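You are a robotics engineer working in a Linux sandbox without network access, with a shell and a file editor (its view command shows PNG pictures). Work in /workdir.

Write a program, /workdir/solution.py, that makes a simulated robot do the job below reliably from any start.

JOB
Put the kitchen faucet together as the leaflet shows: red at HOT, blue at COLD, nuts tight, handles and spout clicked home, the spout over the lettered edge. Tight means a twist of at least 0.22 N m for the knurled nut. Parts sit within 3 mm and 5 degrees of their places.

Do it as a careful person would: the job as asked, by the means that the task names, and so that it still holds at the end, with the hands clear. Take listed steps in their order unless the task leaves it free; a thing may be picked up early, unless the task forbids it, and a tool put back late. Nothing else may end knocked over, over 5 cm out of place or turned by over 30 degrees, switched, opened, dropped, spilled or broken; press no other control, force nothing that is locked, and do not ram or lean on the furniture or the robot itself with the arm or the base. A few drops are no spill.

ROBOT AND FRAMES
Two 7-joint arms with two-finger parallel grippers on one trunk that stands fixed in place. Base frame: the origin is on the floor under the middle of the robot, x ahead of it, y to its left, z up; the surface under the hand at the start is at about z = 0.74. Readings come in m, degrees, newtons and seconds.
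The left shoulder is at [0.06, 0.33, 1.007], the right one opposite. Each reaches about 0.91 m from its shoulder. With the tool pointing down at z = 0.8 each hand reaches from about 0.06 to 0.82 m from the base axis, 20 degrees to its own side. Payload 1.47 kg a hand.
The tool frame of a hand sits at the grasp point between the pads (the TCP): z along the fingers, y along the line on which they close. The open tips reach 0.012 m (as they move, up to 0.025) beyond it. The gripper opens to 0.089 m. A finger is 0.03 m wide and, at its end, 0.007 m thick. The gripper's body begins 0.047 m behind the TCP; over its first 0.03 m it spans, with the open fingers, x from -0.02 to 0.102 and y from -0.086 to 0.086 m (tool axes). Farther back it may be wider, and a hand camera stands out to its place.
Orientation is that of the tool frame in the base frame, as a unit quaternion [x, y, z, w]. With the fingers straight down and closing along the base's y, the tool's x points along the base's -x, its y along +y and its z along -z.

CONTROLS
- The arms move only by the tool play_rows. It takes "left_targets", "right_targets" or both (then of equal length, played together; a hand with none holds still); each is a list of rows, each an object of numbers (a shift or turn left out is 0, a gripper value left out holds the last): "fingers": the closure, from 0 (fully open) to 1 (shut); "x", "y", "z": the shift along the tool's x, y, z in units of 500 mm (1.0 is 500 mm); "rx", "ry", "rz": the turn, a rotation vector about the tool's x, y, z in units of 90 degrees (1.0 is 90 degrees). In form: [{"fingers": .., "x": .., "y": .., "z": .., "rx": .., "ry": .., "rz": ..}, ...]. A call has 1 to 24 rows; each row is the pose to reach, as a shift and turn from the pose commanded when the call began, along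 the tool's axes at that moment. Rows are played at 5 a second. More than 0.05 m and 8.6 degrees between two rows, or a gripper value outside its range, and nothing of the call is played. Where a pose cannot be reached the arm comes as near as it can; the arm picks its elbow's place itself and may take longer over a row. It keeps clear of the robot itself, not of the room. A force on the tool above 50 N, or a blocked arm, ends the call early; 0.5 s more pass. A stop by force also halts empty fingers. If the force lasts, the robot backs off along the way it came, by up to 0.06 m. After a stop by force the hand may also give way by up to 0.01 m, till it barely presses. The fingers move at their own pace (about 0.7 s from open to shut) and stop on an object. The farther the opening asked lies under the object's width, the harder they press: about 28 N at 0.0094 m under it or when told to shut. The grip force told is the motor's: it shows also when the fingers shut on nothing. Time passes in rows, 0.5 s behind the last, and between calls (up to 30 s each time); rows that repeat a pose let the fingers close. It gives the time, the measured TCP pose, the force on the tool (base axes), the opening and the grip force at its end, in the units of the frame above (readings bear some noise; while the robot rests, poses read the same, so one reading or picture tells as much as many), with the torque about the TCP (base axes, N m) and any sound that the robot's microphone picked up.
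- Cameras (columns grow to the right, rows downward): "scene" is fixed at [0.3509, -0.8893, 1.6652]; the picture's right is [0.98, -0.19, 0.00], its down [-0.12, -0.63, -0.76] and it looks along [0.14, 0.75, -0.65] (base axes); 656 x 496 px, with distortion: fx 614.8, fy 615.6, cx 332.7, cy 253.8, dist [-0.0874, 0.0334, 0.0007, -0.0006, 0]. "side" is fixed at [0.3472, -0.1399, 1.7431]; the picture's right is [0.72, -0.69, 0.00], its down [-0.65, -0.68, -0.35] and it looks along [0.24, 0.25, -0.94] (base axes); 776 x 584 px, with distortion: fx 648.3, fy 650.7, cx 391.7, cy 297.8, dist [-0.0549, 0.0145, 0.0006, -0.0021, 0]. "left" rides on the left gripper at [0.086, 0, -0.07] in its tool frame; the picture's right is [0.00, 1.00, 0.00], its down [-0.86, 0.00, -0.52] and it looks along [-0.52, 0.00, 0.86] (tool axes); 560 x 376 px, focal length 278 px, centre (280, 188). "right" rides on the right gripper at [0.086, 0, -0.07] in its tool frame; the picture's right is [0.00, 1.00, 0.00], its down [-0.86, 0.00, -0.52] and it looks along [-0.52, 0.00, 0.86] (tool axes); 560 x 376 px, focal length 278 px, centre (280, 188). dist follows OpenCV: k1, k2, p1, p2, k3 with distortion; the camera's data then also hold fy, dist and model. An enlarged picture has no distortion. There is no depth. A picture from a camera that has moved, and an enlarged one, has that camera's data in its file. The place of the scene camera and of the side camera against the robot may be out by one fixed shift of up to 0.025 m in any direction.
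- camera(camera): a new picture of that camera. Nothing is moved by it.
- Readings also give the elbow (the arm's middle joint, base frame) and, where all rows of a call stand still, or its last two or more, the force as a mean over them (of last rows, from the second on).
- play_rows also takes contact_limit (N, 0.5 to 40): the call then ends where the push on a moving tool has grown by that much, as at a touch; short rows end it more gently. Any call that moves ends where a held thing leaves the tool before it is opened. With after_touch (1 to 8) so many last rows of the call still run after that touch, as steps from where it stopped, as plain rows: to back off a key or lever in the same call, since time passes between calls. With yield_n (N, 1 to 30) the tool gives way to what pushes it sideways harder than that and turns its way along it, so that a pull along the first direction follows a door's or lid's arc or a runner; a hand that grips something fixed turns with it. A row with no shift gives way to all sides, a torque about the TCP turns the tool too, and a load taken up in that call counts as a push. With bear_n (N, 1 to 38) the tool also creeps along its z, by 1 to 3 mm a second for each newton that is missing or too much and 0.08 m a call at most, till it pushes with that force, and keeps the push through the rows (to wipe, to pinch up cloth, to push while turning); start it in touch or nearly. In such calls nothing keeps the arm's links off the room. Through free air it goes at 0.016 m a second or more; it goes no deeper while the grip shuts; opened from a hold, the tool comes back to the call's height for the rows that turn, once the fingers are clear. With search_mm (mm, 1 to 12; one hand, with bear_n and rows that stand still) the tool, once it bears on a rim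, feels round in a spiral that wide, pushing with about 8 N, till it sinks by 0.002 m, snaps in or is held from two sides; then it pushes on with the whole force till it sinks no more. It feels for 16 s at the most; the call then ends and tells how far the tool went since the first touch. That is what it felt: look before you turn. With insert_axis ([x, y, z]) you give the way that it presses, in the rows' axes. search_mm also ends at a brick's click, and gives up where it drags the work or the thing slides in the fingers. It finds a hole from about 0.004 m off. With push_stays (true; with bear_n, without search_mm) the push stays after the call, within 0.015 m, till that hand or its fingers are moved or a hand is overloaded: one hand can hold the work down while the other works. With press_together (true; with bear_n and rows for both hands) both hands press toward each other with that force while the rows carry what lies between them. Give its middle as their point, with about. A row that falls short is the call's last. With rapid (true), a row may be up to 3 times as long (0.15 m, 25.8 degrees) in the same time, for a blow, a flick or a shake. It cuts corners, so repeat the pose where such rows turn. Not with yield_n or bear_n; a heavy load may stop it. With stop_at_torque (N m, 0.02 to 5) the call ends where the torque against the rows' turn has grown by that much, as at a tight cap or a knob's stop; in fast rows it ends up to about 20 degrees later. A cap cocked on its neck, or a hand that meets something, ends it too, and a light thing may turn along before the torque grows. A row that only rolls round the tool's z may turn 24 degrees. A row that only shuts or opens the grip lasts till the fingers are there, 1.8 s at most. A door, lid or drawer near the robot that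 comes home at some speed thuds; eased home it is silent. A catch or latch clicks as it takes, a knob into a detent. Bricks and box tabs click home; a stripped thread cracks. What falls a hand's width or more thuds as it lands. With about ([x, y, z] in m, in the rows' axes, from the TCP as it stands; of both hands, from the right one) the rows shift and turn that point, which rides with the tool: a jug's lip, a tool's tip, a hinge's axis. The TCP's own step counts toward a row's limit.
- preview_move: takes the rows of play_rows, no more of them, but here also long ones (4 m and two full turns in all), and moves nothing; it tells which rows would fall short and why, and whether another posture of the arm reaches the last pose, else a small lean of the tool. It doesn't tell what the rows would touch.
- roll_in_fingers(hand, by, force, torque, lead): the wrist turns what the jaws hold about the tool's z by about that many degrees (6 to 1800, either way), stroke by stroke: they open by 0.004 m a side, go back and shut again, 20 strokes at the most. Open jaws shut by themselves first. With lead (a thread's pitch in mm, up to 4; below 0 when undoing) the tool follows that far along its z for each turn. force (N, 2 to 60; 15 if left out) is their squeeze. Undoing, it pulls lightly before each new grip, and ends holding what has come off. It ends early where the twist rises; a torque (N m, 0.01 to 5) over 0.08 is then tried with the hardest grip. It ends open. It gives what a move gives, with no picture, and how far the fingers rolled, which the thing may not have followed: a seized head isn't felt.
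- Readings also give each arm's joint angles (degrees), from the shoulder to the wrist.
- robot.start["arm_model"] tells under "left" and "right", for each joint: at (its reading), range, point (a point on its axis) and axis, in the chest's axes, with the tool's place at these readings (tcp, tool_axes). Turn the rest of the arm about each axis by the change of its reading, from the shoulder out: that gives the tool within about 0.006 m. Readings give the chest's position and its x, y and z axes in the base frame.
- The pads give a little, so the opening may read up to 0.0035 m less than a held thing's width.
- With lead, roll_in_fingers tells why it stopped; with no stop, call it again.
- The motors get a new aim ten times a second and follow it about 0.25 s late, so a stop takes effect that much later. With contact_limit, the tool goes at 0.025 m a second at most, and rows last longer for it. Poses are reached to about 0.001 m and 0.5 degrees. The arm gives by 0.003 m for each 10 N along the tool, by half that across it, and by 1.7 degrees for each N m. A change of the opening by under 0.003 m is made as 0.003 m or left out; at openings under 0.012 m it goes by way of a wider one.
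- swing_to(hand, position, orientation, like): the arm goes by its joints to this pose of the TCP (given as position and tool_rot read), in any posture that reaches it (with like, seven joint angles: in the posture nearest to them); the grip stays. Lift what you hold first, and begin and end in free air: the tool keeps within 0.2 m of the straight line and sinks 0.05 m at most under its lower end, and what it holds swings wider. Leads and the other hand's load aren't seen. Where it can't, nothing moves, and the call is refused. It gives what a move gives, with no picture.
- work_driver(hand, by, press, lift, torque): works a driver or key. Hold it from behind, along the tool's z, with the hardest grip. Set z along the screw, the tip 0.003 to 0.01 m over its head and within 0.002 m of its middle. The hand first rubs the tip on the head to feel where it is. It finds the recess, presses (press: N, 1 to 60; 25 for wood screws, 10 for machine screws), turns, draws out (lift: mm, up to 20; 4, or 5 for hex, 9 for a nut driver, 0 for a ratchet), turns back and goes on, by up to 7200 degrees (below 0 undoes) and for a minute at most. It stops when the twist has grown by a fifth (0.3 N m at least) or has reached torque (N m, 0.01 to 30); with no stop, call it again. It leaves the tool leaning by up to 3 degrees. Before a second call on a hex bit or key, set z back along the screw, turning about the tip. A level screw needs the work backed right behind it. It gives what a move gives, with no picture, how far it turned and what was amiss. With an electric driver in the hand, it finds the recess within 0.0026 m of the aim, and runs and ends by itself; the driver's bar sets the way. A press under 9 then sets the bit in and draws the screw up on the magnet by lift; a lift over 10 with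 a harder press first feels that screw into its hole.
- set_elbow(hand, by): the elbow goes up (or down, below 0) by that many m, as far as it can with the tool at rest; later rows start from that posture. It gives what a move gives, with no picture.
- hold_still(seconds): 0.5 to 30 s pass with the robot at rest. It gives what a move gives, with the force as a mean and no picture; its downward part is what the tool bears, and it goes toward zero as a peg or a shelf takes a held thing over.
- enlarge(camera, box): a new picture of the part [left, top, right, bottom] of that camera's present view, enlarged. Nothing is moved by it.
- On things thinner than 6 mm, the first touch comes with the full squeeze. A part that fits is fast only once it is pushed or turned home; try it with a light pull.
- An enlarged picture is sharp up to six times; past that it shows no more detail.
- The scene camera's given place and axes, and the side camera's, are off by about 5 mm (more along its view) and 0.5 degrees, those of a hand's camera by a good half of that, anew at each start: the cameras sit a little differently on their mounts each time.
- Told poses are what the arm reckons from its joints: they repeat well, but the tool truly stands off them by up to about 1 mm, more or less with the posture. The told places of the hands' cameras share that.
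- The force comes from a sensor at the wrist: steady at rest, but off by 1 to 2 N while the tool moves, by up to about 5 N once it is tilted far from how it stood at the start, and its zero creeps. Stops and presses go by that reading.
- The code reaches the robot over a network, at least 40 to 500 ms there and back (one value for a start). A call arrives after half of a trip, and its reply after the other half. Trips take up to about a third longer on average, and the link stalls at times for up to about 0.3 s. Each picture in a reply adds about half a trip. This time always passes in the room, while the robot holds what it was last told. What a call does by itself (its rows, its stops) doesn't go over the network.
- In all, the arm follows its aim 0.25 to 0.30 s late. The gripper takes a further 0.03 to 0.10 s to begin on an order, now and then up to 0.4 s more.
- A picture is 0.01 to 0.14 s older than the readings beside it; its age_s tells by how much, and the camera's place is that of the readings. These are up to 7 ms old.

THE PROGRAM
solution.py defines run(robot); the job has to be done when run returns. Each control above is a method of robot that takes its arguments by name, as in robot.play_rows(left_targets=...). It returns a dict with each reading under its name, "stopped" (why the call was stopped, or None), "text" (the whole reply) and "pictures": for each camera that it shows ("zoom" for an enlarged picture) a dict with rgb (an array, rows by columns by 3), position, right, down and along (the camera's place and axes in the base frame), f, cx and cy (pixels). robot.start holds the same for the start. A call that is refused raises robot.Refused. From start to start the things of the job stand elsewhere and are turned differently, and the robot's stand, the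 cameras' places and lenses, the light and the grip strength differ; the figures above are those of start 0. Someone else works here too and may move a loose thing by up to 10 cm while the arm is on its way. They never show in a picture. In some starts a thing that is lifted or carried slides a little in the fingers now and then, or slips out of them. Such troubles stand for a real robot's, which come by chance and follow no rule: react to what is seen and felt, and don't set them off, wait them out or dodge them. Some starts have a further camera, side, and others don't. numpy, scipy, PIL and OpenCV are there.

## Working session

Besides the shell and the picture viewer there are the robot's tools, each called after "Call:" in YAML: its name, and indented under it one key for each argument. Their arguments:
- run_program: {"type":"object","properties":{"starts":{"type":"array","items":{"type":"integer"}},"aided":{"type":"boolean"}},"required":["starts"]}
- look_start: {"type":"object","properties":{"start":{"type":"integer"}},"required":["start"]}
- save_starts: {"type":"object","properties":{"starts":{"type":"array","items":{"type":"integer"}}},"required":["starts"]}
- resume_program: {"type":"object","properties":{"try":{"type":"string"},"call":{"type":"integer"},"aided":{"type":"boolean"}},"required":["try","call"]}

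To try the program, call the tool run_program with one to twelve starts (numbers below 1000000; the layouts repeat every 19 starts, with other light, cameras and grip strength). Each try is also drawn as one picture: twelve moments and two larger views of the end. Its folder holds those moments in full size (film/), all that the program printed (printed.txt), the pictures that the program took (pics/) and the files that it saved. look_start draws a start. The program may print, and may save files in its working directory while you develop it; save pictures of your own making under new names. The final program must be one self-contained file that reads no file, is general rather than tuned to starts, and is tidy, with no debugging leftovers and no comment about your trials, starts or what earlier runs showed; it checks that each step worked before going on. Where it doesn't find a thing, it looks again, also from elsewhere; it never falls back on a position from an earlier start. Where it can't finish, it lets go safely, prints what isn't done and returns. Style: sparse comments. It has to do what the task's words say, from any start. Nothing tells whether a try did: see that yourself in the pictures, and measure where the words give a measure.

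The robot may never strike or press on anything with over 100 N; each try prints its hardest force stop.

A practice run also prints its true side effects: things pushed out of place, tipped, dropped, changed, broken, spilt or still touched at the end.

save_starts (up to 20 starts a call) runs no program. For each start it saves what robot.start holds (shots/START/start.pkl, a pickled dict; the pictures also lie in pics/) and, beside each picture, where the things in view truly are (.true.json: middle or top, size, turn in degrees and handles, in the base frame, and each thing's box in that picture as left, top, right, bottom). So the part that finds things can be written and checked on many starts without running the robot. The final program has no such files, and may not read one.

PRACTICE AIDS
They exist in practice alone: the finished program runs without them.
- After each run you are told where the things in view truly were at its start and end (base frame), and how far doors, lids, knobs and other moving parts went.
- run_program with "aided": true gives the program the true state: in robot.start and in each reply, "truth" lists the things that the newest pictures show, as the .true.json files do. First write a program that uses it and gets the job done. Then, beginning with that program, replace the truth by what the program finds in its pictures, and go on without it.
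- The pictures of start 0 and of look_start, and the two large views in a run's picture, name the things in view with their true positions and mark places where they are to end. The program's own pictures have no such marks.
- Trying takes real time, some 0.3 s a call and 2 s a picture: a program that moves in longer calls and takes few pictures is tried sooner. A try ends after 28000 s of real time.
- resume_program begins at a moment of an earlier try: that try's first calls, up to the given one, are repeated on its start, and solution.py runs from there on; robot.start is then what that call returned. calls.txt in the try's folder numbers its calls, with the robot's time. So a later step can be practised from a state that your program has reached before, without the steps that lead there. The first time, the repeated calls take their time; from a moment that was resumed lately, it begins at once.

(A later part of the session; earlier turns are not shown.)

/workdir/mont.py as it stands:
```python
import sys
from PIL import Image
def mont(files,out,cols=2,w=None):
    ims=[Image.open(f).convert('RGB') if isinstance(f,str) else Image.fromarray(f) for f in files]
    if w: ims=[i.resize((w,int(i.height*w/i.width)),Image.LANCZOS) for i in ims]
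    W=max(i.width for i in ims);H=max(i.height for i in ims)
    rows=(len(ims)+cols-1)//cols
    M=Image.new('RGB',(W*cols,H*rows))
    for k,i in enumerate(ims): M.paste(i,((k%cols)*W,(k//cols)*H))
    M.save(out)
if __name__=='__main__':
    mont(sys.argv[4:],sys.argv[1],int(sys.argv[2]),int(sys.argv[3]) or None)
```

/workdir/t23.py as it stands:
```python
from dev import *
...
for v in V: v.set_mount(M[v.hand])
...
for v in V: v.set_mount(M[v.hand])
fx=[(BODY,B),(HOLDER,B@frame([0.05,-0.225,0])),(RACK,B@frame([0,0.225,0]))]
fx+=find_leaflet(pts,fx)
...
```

```bash
cd /workdir && cat src/g_plan.py dev.py par.sh t23.py
```

```text
# ---------------------------------------------------------------- grasps

# How much wider than the part the jaws open, the clearance and the spare reach asked, and the cost.
MARGINS = [(0.022, 0.006, 0.012, 0.0), (0.012, 0.003, 0.004, 0.8), (0.007, 0.0012, 0.001, 2.0)]
APPROACH = 0.065

Grasp = namedtuple("Grasp", "arm pinch width opening way_out goal")


def pinches(grips):
    """All ways to close the jaws on a part: the hand's poses in its frame, widths and costs."""
    poses, widths, costs = [], [], []
    for a, b, width, turns, cost in grips:
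        a, b = np.array(a) * MM, np.array(b) * MM
        line = np.linspace(-0.5, 0.5, 12)[:, None] * np.linalg.norm(b - a) * EZ
        spins = np.array([frame((a + b) / 2, aligning(EZ, b - a) @ turn(EZ * (angle - 90))) for angle in turns])
        for tilt, depth, aside in product((-8, 8, *range(0, 360, 15)), (2, 5, 8, 11, 15), (0, -8, 8)):
            tips = spun(EY * (180 + tilt)) @ frame((aside * MM, 0, depth * MM))
            x, _, z = carry(inverse(tips), line).T / MM
            contact = np.mean(np.clip(-z / 7, 0, 1) * np.clip((15.5 - abs(x)) / 3, 0, 1))
            if contact > 0.28:
                poses.append(spins @ backed(tips, tip_reach(width * MM)))
                widths += [width * MM] * len(spins)
                costs += [cost + 1.5 * (1 - contact) + abs(aside) / 25 + depth / 100] * len(spins)
    return np.concatenate(poses), np.array(widths), np.array(costs)


def level_shifts(lengths):
    return [turn(EZ * angle) @ EX * length * MM for length in lengths for angle in range(0, 360, 15)]


def slides_freely(shape, pose, steps, solids):
    before = np.minimum(distance_to(solids, carry(pose, shape.skin)), MM)
    return all((distance_to(solids, carry(shifted(pose, step), shape.skin)) > before - 1.5 * MM).all()
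               for step in steps)


def way_out(shape, pose, solids):
    """The shortest level shift after which a part can be lifted straight up."""
    in_a_hole = distance_to(solids, carry(pose, shape.skin)).min() < -7 * MM
    for shift in [] if in_a_hole else [np.zeros(3), *level_shifts((6, 12, 20, 30, 45))]:
        rises = [shift + EZ * rise * MM for rise in (3, 6, 10, 15, 22, 30, 40, 55)]
        if slides_freely(shape, pose, [*np.linspace(0, shift, 6)[1:], *rises], solids):
            return shift
    return np.zeros(3)


def reaches(arm, stops, spare, obstacles):
    """Whether the arm gets to all the poses in much the same posture."""
    postures = []
    for stop in stops:
        postures.append(arm.solve(stop, spare))
        if postures[-1] is None:
            return False
    return np.ptp(postures, axis=0).max() < 45 and room(arm.link_balls(postures[0]), obstacles) > 0.015


def plan_grasp(bench, part, pose, goals, margins=MARGINS, steepest=68, grips=None):
    """The best grasp that takes the part from the pose to one of the goals, or None."""
    obstacles = bench.obstacles(part)
    shift = way_out(part.shape, pose, bench.solids(part))
    poses, widths, costs = pinches(grips or part.grips)
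    tilts = np.degrees(np.arccos(np.clip(-poses[:, :3, 2] @ np.array([pose, *goals])[:, 2, :3].T, -1, 1)))
    goal_tilts, tilts = tilts[:, 1:], np.array([tilts[:, 0], tilts[:, 1:].min(1)])
    costs = costs + ((tilts / 45) ** 2 + tilts / 40).sum(0)
    for failed in part.failed:
        costs += 1.5 * (np.linalg.norm(poses[:, :3, 3] - failed[:3, 3], axis=1) < 0.02) * (
            np.einsum("nij,ij->n", poses[:, :3, :3], failed[:3, :3]) > 2.7)
    hands = pose @ poses
    tips = hands[:, 2, 3] + hands[:, 2, 2] * [tip_reach(width) for width in widths] - TABLE
    tips -= 0.0155 * abs(hands[:, 2, 0]) + (widths / 2 + 0.01) * abs(hands[:, 2, 1])
    usable = np.flatnonzero((tilts.max(0) < steepest) & (tips > 2.4 * MM))
    options = sorted((costs[k] + margin[3] + 0.6 * np.linalg.norm(hands[k, :3, 3] - arm.shoulder), k, m, a)
                     for k in usable for m, margin in enumerate(margins) for a, arm in enumerate(bench.arms)
                     if np.linalg.norm(hands[k, :3, 3] - 0.247 * hands[k, :3, 2] - arm.shoulder) < 0.725)
    order = np.argsort([gap(goal, pose)[1] * (len(part.turns) > 1) for goal in goals], kind="stable")

    @lru_cache(maxsize=None)
    def pick_room(k, m):
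        closed = hand_balls(hands[k], widths[k] + 0.004)
        if room(closed, [(part.shape, pose)], False) < 0.5 * MM or room(closed, []) < 1.5 * MM:
            return -1
        opened = [hand_balls(backed(hands[k], by), widths[k] + margins[m][0]) for by in (0, 0.02, 0.04, APPROACH)]
        clear = min(room(closed, obstacles, False), room(opened[0], obstacles, False))
        if clear < margins[m][1] or room(np.vstack(opened), [(part.shape, pose)], False) < MM:
            return -1
        lifted = [hand_balls(shifted(hands[k], shift + rise * EZ), widths[k]) for rise in (0, 0.02, 0.04)]
        return min(clear, room(np.vstack(opened[1:] + lifted), obstacles, False))

    @lru_cache(maxsize=None)
    def can_place(rounded, width, m, a):
        hand = np.array(rounded).reshape(4, 4)
        stops = (hand, shifted(hand, part.lift * EZ), backed(hand, 0.04))
        if not reaches(bench.arms[a], stops, margins[m][2], obstacles):
            return False
        balls = [hand_balls(shifted(hand, rise * EZ), width) for rise in (0, part.lift / 2, part.lift)]
        balls += [hand_balls(backed(hand, by), width + margins[m][0]) for by in (0, 0.02, 0.04)]
        return room(np.vstack(balls), obstacles) > margins[m][1] / 4 + MM

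    for _, k, m, a in options[:15000]:
        arm, hand = bench.arms[a], hands[k]
        stops = (hand, backed(hand, APPROACH), shifted(hand, shift + 0.04 * EZ))
        if pick_room(k, m) < margins[m][1] or not reaches(arm, stops, margins[m][2], obstacles):
            continue
        for g in order[goal_tilts[k, order] < min(tilts[1, k] + 10, steepest)]:
            if can_place(tuple((goals[g] @ poses[k]).round(5).ravel()), widths[k], m, a):
                return Grasp(arm, poses[k], widths[k], min(widths[k] + margins[m][0], OPEN), shift, goals[g])
    return None


def turned(goal, turns):
    return [goal @ spun(EZ * angle) for angle in turns]


def holder_goals(bench):
    """The spout upright in its holder, the bend clear of the faucet."""
    upright = frame(bench.holder[:3, 3], bench.body[:3, :3])
    goals = turned(upright, sorted(range(0, 181, 15), key=lambda angle: abs(angle - 35)))
    others = [solid for solid in bench.obstacles(bench.parts[-1]) if solid[0] is not HOLDER]
    return [goal for goal in goals if room(skin_balls(SPOUT, goal), others, False) > 0.012]


def free_rests(bench, part, least):
    """For each way in which the part can lie, the roomiest place near the robot; the best first."""
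    spots, rests = floor_grid(*bench.region(), 0.015), []
    for lean in part.leans:
        for yaw in (0,) if lean[2, 2] > 0.999 and part.turns is ROUND else range(0, 360, 30):
            pose = resting(part.shape, turn(EZ * yaw) @ lean, np.zeros(3))
            skin = carry(pose, part.shape.skin[::max(1, len(part.shape.skin) // 40)])
            beyond = (spots[:, None, :2] + skin[:, :2]) @ bench.known_table[:, :2].T + bench.known_table[:, 2]
            inside = spots[beyond.max((1, 2)) < 0.015]
            clear = distance_to(bench.obstacles(part), (inside[:, None] + skin).reshape(-1, 3), 0.05)
            clear = clear.reshape(len(inside), len(skin)).min(1)
            worth = np.minimum(clear, 0.045) - 0.05 * np.linalg.norm(inside - (0.52, 0, TABLE), axis=1)
            if len(inside) and clear[worth.argmax()] > least:
                rests.append((worth.max(), shifted(pose, inside[worth.argmax()])))
    return [pose for _, pose in sorted(rests, key=lambda rest: -rest[0])]


def plan_by_stages(bench, part, goals, least):
    """A grasp that lays the part down so that a second one gets it to a goal, or None."""
    for steepest, rest in product((50, 68), free_rests(bench, part, least)):
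        if angle_between(rest[2, :3], part.pose[2, :3]) < 130 or part.shape is not SPOUT:
            if plan_grasp(bench, part, rest, goals, MARGINS[:2], steepest):
                grasp = plan_grasp(bench, part, part.pose, turned(rest, part.turns))
                if grasp:
                    return grasp
    return None


def plan_drag(bench, plate, goals):
    """How to draw the plate into the open by a corner of the shut fingers in its middle hole.

    Returns the arm, the hand's pose in the plate's frame and the shift, or None.
    """
    obstacles, hooks = bench.obstacles(plate), []
    for roll, pitch, side in product((0, 12, -12), (35, -35, 50, -50), (90, -90)):
        rotation = turn(EY * roll) @ hand_axes(side, pitch)
        corner = np.array([0.015 * np.sign(-rotation[2, 0]), 0, tip_reach(0)])
        hooks.append(frame(0.008 * EZ - rotation @ corner, rotation))
    arms = sorted(bench.arms, key=lambda arm: np.linalg.norm(arm.shoulder - plate.middle))
    for margins in (MARGINS[:1], MARGINS[:2]):
        for shift in level_shifts((12, 20, 28, 36, 50)):
            pose = shifted(plate.pose, shift)
            if abs(unit(shift) @ pose[:3, 0]) < 0.7 or not slides_freely(
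                    PLATE, plate.pose, np.linspace(0, 1.15 * shift, 6)[1:], obstacles):
                continue
            if not plan_grasp(bench, plate, pose, goals, margins, 20):
                continue
            for hook, arm in product(hooks, arms):
                hand = plate.pose @ hook
                stops = [hand, shifted(hand, 1.3 * shift), shifted(hand, 0.04 * EZ)]
                if room(np.vstack([hand_balls(stop, 0) for stop in stops]), obstacles, False) > 0.004 \
                        and reaches(arm, stops, 0.008, obstacles):
                    return arm, hook, shift
    return None


import os
os.environ["OMP_NUM_THREADS"]=os.environ["OPENBLAS_NUM_THREADS"]="1"
import glob,pickle,time,json,sys
for f in sorted(glob.glob('/workdir/src/*.py')): exec(compile(open(f).read(),f,'exec'))
from mont import mont
np.set_printoptions(precision=4,suppress=True,linewidth=160)
def overlay(view,solids,around=None,size=0.05,out=460,others=()):
    if around is None: im=view.rgb.copy(); k=1;o=np.zeros(2)
    else:
        uv,d=view.project(np.array(around)); h=size*view.f/d; k=out/2/h; o=uv-h
        im=cv2.warpAffine(view.rgb,np.array([[k,0,-k*o[0]],[0,k,-k*o[1]]]),(out,out),flags=cv2.INTER_CUBIC)
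    for sh,pose in solids:
        e=place_edges(pose,sh.edges);P=view.contour(e);s=in_sight(view,P,list(solids)+list(others))
        for u in (view.project(P[s])[0]-o)*k: cv2.circle(im,tuple(np.round(u*16).astype(int)),16,(0,255,0),-1,cv2.LINE_AA,4)
    return im
def fingers0(pose,w):
    return [carry(pose,Block((-18,s*(w/2/MM-2),-45),(18,s*(w/2/MM+22),tip_reach(w)/MM+2)).corners) for s in(1,-1)]
def old_views():
    L=pickle.load(open('/workdir/runs/004_start0/log.pkl','rb'));cal=pickle.load(open('/workdir/cal0.pkl','rb'))
    V={}
    for i,l in enumerate(L):
        if l['cam'] in cal:
            x=cal[l['cam']];v=View(l['pic'],l['cam'],frame(x[:3]*MM,turn(x[3:])));v.tag=l['tag'];v.cam=l['cam'];v.hide(hand_balls(frame(*l['pose']),OPEN));V[i]=v
    return V
def load(s):
    f=glob.glob(f'/workdir/runs/00[567]_start{s}/log.pkl')[0]
    D=pickle.load(open(f,'rb'));V=[]
    for l in D['log']:
        v=View(l['pic'],l['cam']);v.cam=l['cam'];v.tcp=l['pose'];v.hide(hand_balls(l['pose'],l['width']));V.append(v)
    return V,D['start']
import copy
def fit_dims(make,dims,groups,spreads=(1.5,1,0.7,0.5,0.4),fixed=(),free=LOOSE,perview=False,rounds=1):
    """groups: list of (pose, views). returns dims, poses"""
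    dims={k:v+1e-3*np.sin(i+1) for i,(k,v) in enumerate(dims.items())}
    keys=[k for k in dims if k not in fixed]
    poses=[g[0] for g in groups]
    for sp in list(spreads)+[spreads[-1]]*rounds:
        sh=make(**dims); E0=sh.edges
        dE=[]
        for k in keys:
            e=make(**{**dims,k:dims[k]+1e-5}).edges; dE.append((e-E0)/1e-5)
        dE=np.array(dE); W=[]
        for i,(p0,vs) in enumerate(groups):
            poses[i],s=fit(sh,poses[i],vs,free,(sp,))
            for v in vs:
                pv=fit(sh,poses[i],[v],(9,9,9,0,0,0),(max(sp,0.8),sp))[0] if perview else poses[i]
                if gap(pv,poses[i])[0]>0.003: pv=poses[i]
                w=copy.copy(v); w.pose=inverse(pv)@v.pose; w.eye=w.pose[:3,3]; W.append(w)
        def build(x,_):
            T=frame(x[len(keys):]*MM)
            return place_edges(T,E0+np.tensordot(x[:len(keys)],dE,1))
        x,s=fit_edges(build,[3]*(len(keys)+3),W,lambda x,_:[(sh,np.eye(4))],(sp,))
        for k,d in zip(keys,x): dims[k]+=d
        poses=[p@frame(x[len(keys):]*MM) for p in poses]
    print({k:round(float(v),2) for k,v in dims.items()},round(s,3))
    return make(**dims),poses
cv2.setNumThreads(1)
def loadc(s):
    C={**pickle.load(open('/workdir/cal2_0.pkl','rb')),**pickle.load(open('/workdir/cal2_10.pkl','rb'))}
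    V,st=load(s)
    for v in V: v.set_mount(C[s,v.cam])
    st['pts']=C[s,'pts']
    return V,st,C[s]
def load2(s):
    fs=glob.glob(f'/workdir/runs/023_start{s}/log.pkl')
    if not fs: return load(s)
    D=pickle.load(open(fs[0],'rb'));V=[]
    for l in D['log']:
        v=View(l['pic'],l['cam']);v.cam=l['cam'];v.tcp=l['pose'];v.hide(hand_balls(l['pose'],0));V.append(v)
    return V,D['start']
def world(s):
    V,st=load2(s);W=pickle.load(open(f'/workdir/v/world{s}.pkl','rb'));B=W['B']
    for v in V: v.set_mount(W['M'][v.hand])
    l=W['leaf']
    fx=[(BODY,B),(HOLDER,B@frame([0.05,-0.225,0])),(RACK,B@frame([0,0.225,0])),(Shape([Block(l[0]/MM,l[1]/MM)]),l[2])]
    return V,st,W,fx
class FakeRobot: pass
def bench_of(s):
    st=pickle.load(open(f'/workdir/shots/{s}/start.pkl','rb'));W=pickle.load(open(f'/workdir/v/world{s}.pkl','rb'));B=W['B'];l=W['leaf']
    r=FakeRobot();r.start=st;b=Bench(r);b.body=B;b.holder=B@frame([0.05,-0.225,0]);b.rack=B@frame([0,0.225,0])
    b.fixed=[(BODY,B),(HOLDER,b.holder),(RACK,b.rack),(Shape([Block(l[0]/MM,l[1]/MM)]),l[2])];b.cloth=Balls(W['cloth'])
    for p,q in zip(b.parts,W['poses']): p.pose=q;p.lost=False
    b.map_table()
    return b
def note(*a): pass
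def noted(run,n):
    D=pickle.load(open(glob.glob(f'/workdir/runs/{run}/n{n:03d}.pkl')[0],'rb'));V=[]
    for w in D['views']:
        v=View.__new__(View);v.__dict__.update(w);v.free=v.free.astype(np.float32);V.append(v)
    D['views']=V;P=make_parts();D['part']=[p for p in P if p.name==D['name']][0]
    D['others']=[(BODY,D['body']),(HOLDER,D['holder'])]+[(p.shape,q) for p,q in zip(P,D['poses']) if q is not None and p.name!=D['name']]
    return D
def shown(D,pose=None):
    out=[]
    for v in D['views']:
        im=overlay(v,[(D['part'].shape,D['pose'] if pose is None else pose)],others=D['others'])
        im[v.clear==0]=im[v.clear==0]*0.7+np.array([60,0,0]);out.append(im)
    return out
#!/bin/bash
(python $1 0 1 2 3 4 5 6 7 8 9 > o1.txt 2>&1 &  python $1 10 11 12 13 14 15 16 17 18 > o2.txt 2>&1; wait); cat o1.txt o2.txt
from dev import *
def mem(tag,t=[time.time()]):
mem('imports')
s=int(sys.argv[1])
V,st=load2(s);mem('views')
M,pts=calibrate(V);mem('calibrate')
for v in V: v.set_mount(M[v.hand])
lo,hi=WORKSPACE
B=find_body(V,lo,hi);mem('find_body')
B,su=fit(BODY,B,V,LYING,(5,4,3,2,1.2));mem('fit')
M=refit_mounts(M,B,V);mem('refit')
for v in V: v.set_mount(M[v.hand])
fx=[(BODY,B),(HOLDER,B@frame([0.05,-0.225,0])),(RACK,B@frame([0,0.225,0]))]
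fx+=find_leaflet(pts,fx)
lo,hi=np.array([0.35,B[1,3]-0.44,TABLE]),np.array([B[0,3]+0.27,B[1,3]+0.44,TABLE])
P=make_parts();find_parts(P[:-1],V,lo,hi,fx);mem('small')
find_parts(P[-1:],V,lo,hi,fx+[(p.shape,p.pose) for p in P[:-1]]);mem('spout')
P[1].lost=True;find_parts(P[1:2],V,lo,hi,fx+[(p.shape,p.pose) for p in P if not p.lost],True);mem('fallen');print(P[1].lost)
```

```bash
cd /workdir && cat src/h_job.py
```

```text
# ---------------------------------------------------------------- the job

PUSH, TWIST, STROKE = 43.0, 0.4, 150


class Job(Bench):
    """Takes the parts to their seats one by one, and looks and feels whether each step worked."""

    def __init__(self, robot):
        super().__init__(robot)
        self.spout = self.parts[-1]
        self.grasp = self.origin = None

    # ---- what is where

    def seat(self, part):
        return self.body @ part.seat

    def faucet(self):
        """The body with what has been put on it, as a landmark."""
        pieces = [Placed(part.shape, inverse(self.body) @ part.pose) for part in self.parts if part.done]
        return Shape([Placed(BODY, np.eye(4)), *pieces]), self.body

    def height(self, part):
        return part.pose[2, 3] - self.seat(part)[2, 3]

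    def on_seat(self, part):
        seat = part.nearest_turn(self.seat(part), part.pose)
        return (np.linalg.norm((part.pose - seat)[:2, 3]) < 0.003 and gap(seat, part.pose)[1] < 4.5
                and abs(self.height(part)) < part.tight + 0.004)

    def stowed(self, part):
        return part is self.spout and part.pose[2, 2] > 0.99 and gap(part.pose, self.holder)[0] < 0.006

    def in_holder(self, yaw, sag=2.3):
        """The spout in its holder, where its weight tips it as far as the hole allows."""
        plug = frame(0.013 * EZ)
        return frame(self.holder[:3, 3], turn(EZ * yaw)) @ plug @ spun(-EY * sag) @ inverse(plug)

    def lose(self, part, why):
        part.lost = True
        raise Trouble(f"the {part.name} {why}")

    # ---- looking

    def confirm(self, arm, part):
        """Checks from close by that the part lies where it is thought to."""
        views, others = [self.look_at(arm, part.middle, part.size + 0.01)], self.solids(part)
        if self.stowed(part) or self.on_seat(part):
            pose, support = fit_on_axis(part, part.pose, views, others)
        else:
            pose, support = fit(part.shape, part.pose, views, LYING, (3, *FINE), others)
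        if part.turns is ROUND and pose[2, 2] > 0.99:
            pose = part.nearest_turn(pose, part.pose)
        note("confirm", part, pose, support, views)
        if support < SURE - 0.03:
            self.lose(part, "is not where it was")
        (distance, angle), part.pose = gap(pose, part.pose), pose
        if distance > 0.007 or angle > 6:
            raise Trouble(f"the {part.name} has shifted")

    def watch(self, arm, part, landmark, stay=False):
        """Pictures of a part by the hand at work and, from the side, by the other one."""
        observer, radius = self.other(arm), part.size + 0.02
        points = carry(part.pose, [(0, 0, 0.01), (-2 * BEND * MM, 0, 0.11), on_bend(90) * MM]
                       if part is self.spout else [part.shape.middle / 2])
        views = [self.look_at(arm, points.mean(0), radius)]
        if stay:
            views.append(self.look_at(observer, points.mean(0), radius))
        while len(views) < 2 + (part is self.spout) and self.take_vantage(
                observer, points, radius, [view.eye for view in views], part, 55):
            views.append(self.look_at(observer, points.mean(0), radius))
        return [self.register(view, landmark) for view in views] if landmark else views

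    def measure_hold(self, arm, landmark, stay):
        """Finds how the load truly sits in the hand, as seen from the landmark."""
        part = arm.load
        views, others = self.watch(arm, part, landmark, stay), self.solids(part)
        plain = fit(part.shape, part.pose, views, (9, 9, 9, 0, 0, 0), (3, *FINE), others)
        free = (fit_spout(plain[0], views, others) if part is self.spout
                else fit(part.shape, part.pose, views, LOOSE, (4, 3, *FINE), others))
        note("hold plain", part, *plain, views)
        note("hold free", part, *free, [])
        pose, support = free if free[1] > plain[1] + 0.015 else plain
        if support < SURE:
            raise Trouble(f"the {part.name} cannot be made out in the hand")
        part.pose = part.nearest_turn(pose, part.pose) if part.turns is ROUND else pose
        arm.held = inverse(arm.pose) @ part.pose

    def review(self, arm, part, landmark, stay=False):
        """Finds how a part stands after the hand has left it."""
        views, others = self.watch(arm, part, landmark, stay), self.solids(part)
        if self.stowed(part):
            pose, support = fit_on_axis(part, self.in_holder(heading(part.pose[:, 0])), views, others)
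        else:
            pose, support = max((fit(part.shape, shifted(part.pose, rise * EZ), views, LOOSE, (3, *FINE), others)
                                 for rise in np.arange(0, part.tight + MM, 0.006)), key=lambda each: each[1])
        note("review", part, pose, support, views)
        if support < SURE:
            self.lose(part, "is not where it was put")
        part.pose = pose

    # ---- taking and leaving

    def withdraw(self, arm, by=0.04):
        arm.move(backed(arm.pose, by), touch=15)

    def let_go(self, arm, by=0.04):
        arm.load = None
        arm.grip(self.grasp.opening)
        self.withdraw(arm, by)

    def take_hold(self, part, grasp):
        arm, self.grasp = grasp.arm, grasp
        note("take", part.name, arm.name, grasp.opening, grasp.way_out, angle_between((part.pose @ grasp.pinch)[:3, 2], -EZ), angle_between((grasp.goal @ grasp.pinch)[:3, 2], -EZ), grasp.goal[:3, 3])
        self.park(self.other(arm))
        self.travel(arm, backed(part.pose @ grasp.pinch, APPROACH), grasp.opening)
        self.confirm(arm, part)
        hand = part.pose @ grasp.pinch
        part.failed.append(grasp.pinch)
        if arm.move(backed(hand, APPROACH - 0.005), touch=8) or arm.reach(hand, touch=6):
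            self.withdraw(arm, APPROACH)
            self.lose(part, "could not be reached")
        arm.grip(0)
        note("gripped", arm.width, grasp.width, arm.read("grip_force"), arm.read("force"))
        if not -0.006 < arm.width - grasp.width < 0.004:
            self.let_go(arm, APPROACH)
            self.lose(part, "was missed")
        part.failed.pop()
        arm.load, arm.held, arm.gripped, self.origin = part, inverse(arm.pose) @ part.pose, arm.width, part.pose

    def lift(self, arm):
        part, shift = arm.load, self.grasp.way_out
        if self.stowed(part) or self.on_seat(part):
            if self.stowed(part):
                arm.move(self.in_holder(heading(part.pose[:, 0]), 0) @ inverse(arm.held), touch=12)
            caught = arm.push(-0.03, 25, arm.read("mean force")) < 0.02
        else:
            caught = shift.any() and arm.move(shifted(arm.pose, shift), touch=15)
        if caught or arm.move(shifted(arm.pose, (self.origin[2, 3] + 0.04 - part.pose[2, 3]) * EZ), touch=20):
            part.failed.append(self.grasp.pinch)
            arm.move(self.origin @ inverse(arm.held), touch=8)
            self.let_go(arm, APPROACH)
            self.lose(part, "is caught on something")

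    def put_back(self, arm):
        """Lays the load down where it came from or, failing that, below where it is."""
        part, shift = arm.load, self.grasp.way_out
        part.failed.append(self.grasp.pinch)
        if not arm.move(shifted(arm.pose, 0.02 * EZ), touch=15):
            hand = self.origin @ inverse(arm.held)
            try:
                self.park(self.other(arm))
                self.travel(arm, shifted(hand, shift + 0.045 * EZ))
                if not arm.move(shifted(hand, shift), touch=4):
                    arm.move(hand, touch=6)
            except (Trouble, Blocked):
                if arm.load:
                    arm.move(shifted(arm.pose, (TABLE - arm.pose[2, 3]) * EZ), touch=4)
        self.let_go(arm, APPROACH)
        part.lost = True

    def recover(self):
        """Gets both hands empty and clear of everything."""
        for arm in self.arms:
            try:
                arm.settle()
                if arm.load:
                    self.put_back(arm)
            except Trouble as trouble:
                print(trouble)
                return self.recover()
            if arm.read("grip_force") > 5 and arm.width > 0.003:
                arm.grip(min(arm.width + 0.015, OPEN))
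            for _ in range(6):
                balls = hand_balls(arm.pose, arm.width)
                if room(balls, self.obstacles()) < 0.01:
                    way = unit(EZ - arm.pose[:3, 2]) if room(balls, self.solids()) < 0.01 else EZ
                    arm.move(arm.within_reach(shifted(arm.pose, 0.04 * way)), touch=12)
        return None

    # ---- putting on

    def lower(self, arm, hand, zero):
        """Lowers the load as far as it goes freely, feeling for the hole if it lands on a rim."""
        def left():
            return arm.pose[2, 3] - hand[2, 3] - arm.load.tight

        arm.move(shifted(hand, (arm.load.tight - 0.002) * EZ), touch=4)
        note("lowered", left() / MM, arm.read("mean force") - zero)
        if left() > 0.004:
            down = arm.aim[:3, :3].T @ -EZ
            arm.play([arm.aim] * 3, bear_n=8, search_mm=4, insert_axis=down.tolist())
            note("searched", left() / MM, (arm.pose - hand)[:3, 3] / MM, arm.read("mean force") - zero)
            if left() > 0.004:
                arm.push(left(), 12, zero)
        return left() < 0.004

    def insert(self, arm, goal, landmark):
        """Brings the load from above its goal into it; returns the force's zero."""
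        part = arm.load
        for attempt in range(3):
            self.measure_hold(arm, landmark, attempt > 0)
            hand = part.nearest_turn(goal, part.pose) @ inverse(arm.held)
            arm.reach(shifted(hand, (part.lift - 0.004) * EZ), touch=6)
            zero = arm.read("mean force")
            if self.lower(arm, hand, zero):
                return zero
            arm.move(shifted(hand, part.lift * EZ), touch=20)
        raise Trouble(f"the {part.name} does not go in")

    def drive_home(self, arm, zero):
        """Pushes the load on. Where it slides in the fingers, they come to bear on its flange."""
        part, snaps = arm.load, arm.snaps
        if part is self.spout:
            self.square_up(arm)
        above = self.height(part)
        arm.push(above + 0.012, PUSH, zero, None if part.tight < 0.01 else arm.pose[2, 3] - above + 0.003)
        part.fast = arm.snaps > snaps

    def square_up(self, arm):
        """Turns the spout in its post until the outlet is over the lettered edge."""
        seat = self.seat(self.spout)
        start = frame(seat[:3, 3] + MM * EZ, aligning(self.spout.pose[:3, 2], EZ) @ self.spout.pose[:3, :3])
        pose, support = fit_on_axis(self.spout, start, self.watch(arm, self.spout, self.faucet(), True),
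                                    self.solids(self.spout))
        note("square", self.spout, pose, support, [])
        error = turn_of(seat[:3, :3] @ pose[:3, :3].T)[2]
        if support > SURE and abs(error) > 1:
            axis = frame(self.spout.pose[:3, 3])
            arm.move(axis @ spun(EZ * error) @ inverse(axis) @ arm.pose, touch=12)

    def transfer(self, part, grasp, landmark):
        """Takes a part to the grasp's goal: on the faucet, in the holder or, with no landmark, on the table."""
        arm = grasp.arm
        self.take_hold(part, grasp)
        self.lift(arm)
        self.travel(arm, shifted(grasp.goal, part.lift * EZ) @ inverse(arm.held))
        if landmark:
            zero = self.insert(arm, grasp.goal, landmark)
            if landmark[0] is not HOLDER and part.tight and part.shape is not NUT:
                self.drive_home(arm, zero)
        else:
            self.measure_hold(arm, None, False)
            hand = grasp.goal @ inverse(arm.held)
            arm.move(shifted(hand, 0.02 * EZ), touch=6)
            arm.move(shifted(hand, -0.004 * EZ), touch=3)
        self.let_go(arm)
        part.pose = part.nearest_turn(grasp.goal, part.pose)
        self.review(arm, part, landmark, stay=True)

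    def drag(self, plate, arm, hook, shift):
        self.park(self.other(arm))
        self.travel(arm, shifted(plate.pose @ hook, 0.04 * EZ), 0)
        self.confirm(arm, plate)
        hand, play = plate.pose @ hook, 0.0055 * unit(shift)
        stopped = (arm.move(shifted(hand, 0.03 * EZ), touch=6) or arm.reach(hand, touch=4)
                   or arm.move(shifted(hand, shift + play), touch=12))
        arm.move(shifted(arm.pose, -play / 2), touch=12)
        arm.move(shifted(arm.pose, 0.04 * EZ), touch=15)
        if stopped:
            self.lose(plate, "could not be drawn out")
        plate.pose = shifted(plate.pose, shift)
        self.confirm(arm, plate)

    def advance(self, part, goals, landmark, least=0.008):
        """Takes a part to one of the goals or a stage nearer; False if there is no way."""
        grasp = plan_grasp(self, part, part.pose, goals, MARGINS[:2], grips=LOW_GRIPS if self.stowed(part) else None)
        if not grasp and part.shape is PLATE and part.pose[2, 2] > 0.999 and part.pose[2, 3] < TABLE + 0.005:
            plan = plan_drag(self, part, goals)
            if plan:
                self.drag(part, *plan)
                return True
        grasp = grasp or plan_grasp(self, part, part.pose, goals)
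        if not grasp:
            grasp, landmark = plan_by_stages(self, part, goals, least), None
        if grasp:
            self.transfer(part, grasp, landmark)
        return bool(grasp)

    # ---- making fast

    def hover(self, part, height, width, stroke=0):
        """Brings a hand straight over the part's seat, with room for a stroke about it.

        Returns the arm and the pose that has its fingertips at the height over the seat.
        """
        place = self.seat(part)[:3, 3] + (height + tip_reach(width)) * EZ
        obstacles = self.obstacles(*(other for other in self.parts if other is part or other.done))
        options = []
        for arm, yaw in product(self.arms, range(0, 360, 15)):
            hands = [frame(place, hand_axes(yaw - by)) for by in np.linspace(0, stroke, stroke // 20 + 1)]
            postures = [arm.solve(hand, 0.002) for hand in [*hands, shifted(hands[0], 0.03 * EZ)]]
            if all(joints is not None for joints in postures) and np.ptp(postures, axis=0)[6] < stroke + 20:
                clear = room(np.vstack([hand_balls(hand, width) for hand in hands]), obstacles)
                cost = np.linalg.norm(place - arm.shoulder) + abs(np.mean(postures, axis=0)[6]) / 2000
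                options.append((cost - 20 * min(clear, 0.015), clear, arm, hands[0]))
        _, clear, arm, hand = min(options, key=lambda option: option[0], default=(0, 0, None, None))
        if clear < 0.002:
            raise Trouble(f"no hand can work on the {part.name}")
        self.park(self.other(arm))
        self.travel(arm, shifted(hand, 0.03 * EZ), width)
        view = self.look_at(arm, part.middle, part.size + 0.02)
        eye = view.eye
        return arm, shifted(hand, (eye - self.register(view, self.faucet()).eye) * (1, 1, 0))

    def tighten(self, nut):
        arm, hand = self.hover(nut, 0.003 + max(self.height(nut), 0), 0.062, STROKE + 10)
        if arm.move(shifted(hand, 0.025 * EZ), touch=6) or arm.reach(hand, touch=6):
            self.withdraw(arm)
            self.lose(nut, "could not be reached")
        for _ in range(14):
            reply = arm.call("roll_in_fingers", hand=arm.name, by=STROKE, force=25, torque=TWIST, lead=2)
            arm.settle()
            note("rolled", reply["fingers rolled"], reply["strokes"], reply["stopped"], (arm.pose - hand)[:3, 3] / MM, turn_of(arm.pose @ inverse(hand)), arm.width, reply["clock"])
            if reply["stopped"]:
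                nut.fast = "torque asked for" in reply["stopped"]
                break
            hand = frame([*hand[:2, 3], max(arm.pose[2, 3], hand[2, 3] - MM)], hand[:3, :3])
            arm.follow(straight(arm.aim, hand, 0.02)[::-4][::-1])
        arm.grip(0.062)
        self.withdraw(arm)
        nut.pose = self.seat(nut)
        self.review(arm, nut, self.faucet())

    def press_home(self, part):
        """Presses on the top of a part with the shut fingers."""
        above = self.height(part)
        arm, hand = self.hover(part, part.shape.high[2] + above, 0)
        arm.reach(shifted(hand, 0.005 * EZ), touch=6)
        snaps = arm.snaps
        arm.push(above + 0.009, PUSH, arm.read("mean force"))
        part.fast = arm.snaps > snaps
        self.withdraw(arm)
        part.pose = part.nearest_turn(self.seat(part), part.pose)
        self.review(arm, part, self.faucet())

    def press_spout(self, spout):
        grasp = plan_grasp(self, spout, spout.pose, [self.seat(spout)], grips=LOW_GRIPS)
        if not grasp:
            raise Trouble("no hand can work on the spout")
        self.take_hold(spout, grasp)
        self.drive_home(grasp.arm, grasp.arm.read("mean force"))
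        self.let_go(grasp.arm)
        spout.pose = self.seat(spout)
        self.review(grasp.arm, spout, self.faucet(), stay=True)

    # ---- the order of work

    def step(self, part):
        """One step toward having the part home; True once it is."""
        if not self.on_seat(part):
            if part is self.spout and part.pose[2, 2] < 0.9:
                moved = self.advance(part, holder_goals(self), (HOLDER, self.holder))
            else:
                moved = self.advance(part, turned(self.seat(part), part.turns), self.faucet())
            if not moved:
                self.lose(part, "cannot be gripped as it lies")
        elif self.height(part) < 0.002 and (part.fast or not 0 < part.tight < 0.01):
            part.done = True
            if part.turns is ROUND:
                part.pose = part.nearest_turn(self.seat(part), part.pose)
        elif part.shape is NUT:
            self.tighten(part)
        elif part is self.spout:
            self.press_spout(part)
        else:
            self.press_home(part)
        return part.done

    def stow(self, spout):
        """One step toward standing the spout in its holder; True once that is done or has to wait."""
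        return self.stowed(spout) or not self.advance(spout, holder_goals(self), (HOLDER, self.holder), 0.02)

    def persist(self, part, step, tries):
        for _ in range(tries):
            try:
                if part.lost:
                    self.find(part)
                if step(part):
                    return
            except (Trouble, Blocked) as trouble:
                print(trouble)
                note("TROUBLE", trouble)
                self.recover()

    def work(self):
        self.survey()
        self.persist(self.spout, self.stow, 8)
        for part in self.parts:
            self.persist(part, self.step, 14)
            if not part.done:
                raise Hopeless(f"the {part.name} would not go on")
            note("DONE", part.name, self.readings["clock"])


def run(robot):
    job = Job(robot)
    try:
        job.work()
    except Hopeless as hopeless:
        print(hopeless)
    for arm in job.arms:
        job.park(arm)
    undone = [part.name for part in job.parts if not part.done]
    print("not done: " + ", ".join(undone) if undone else "the faucet is together")
```

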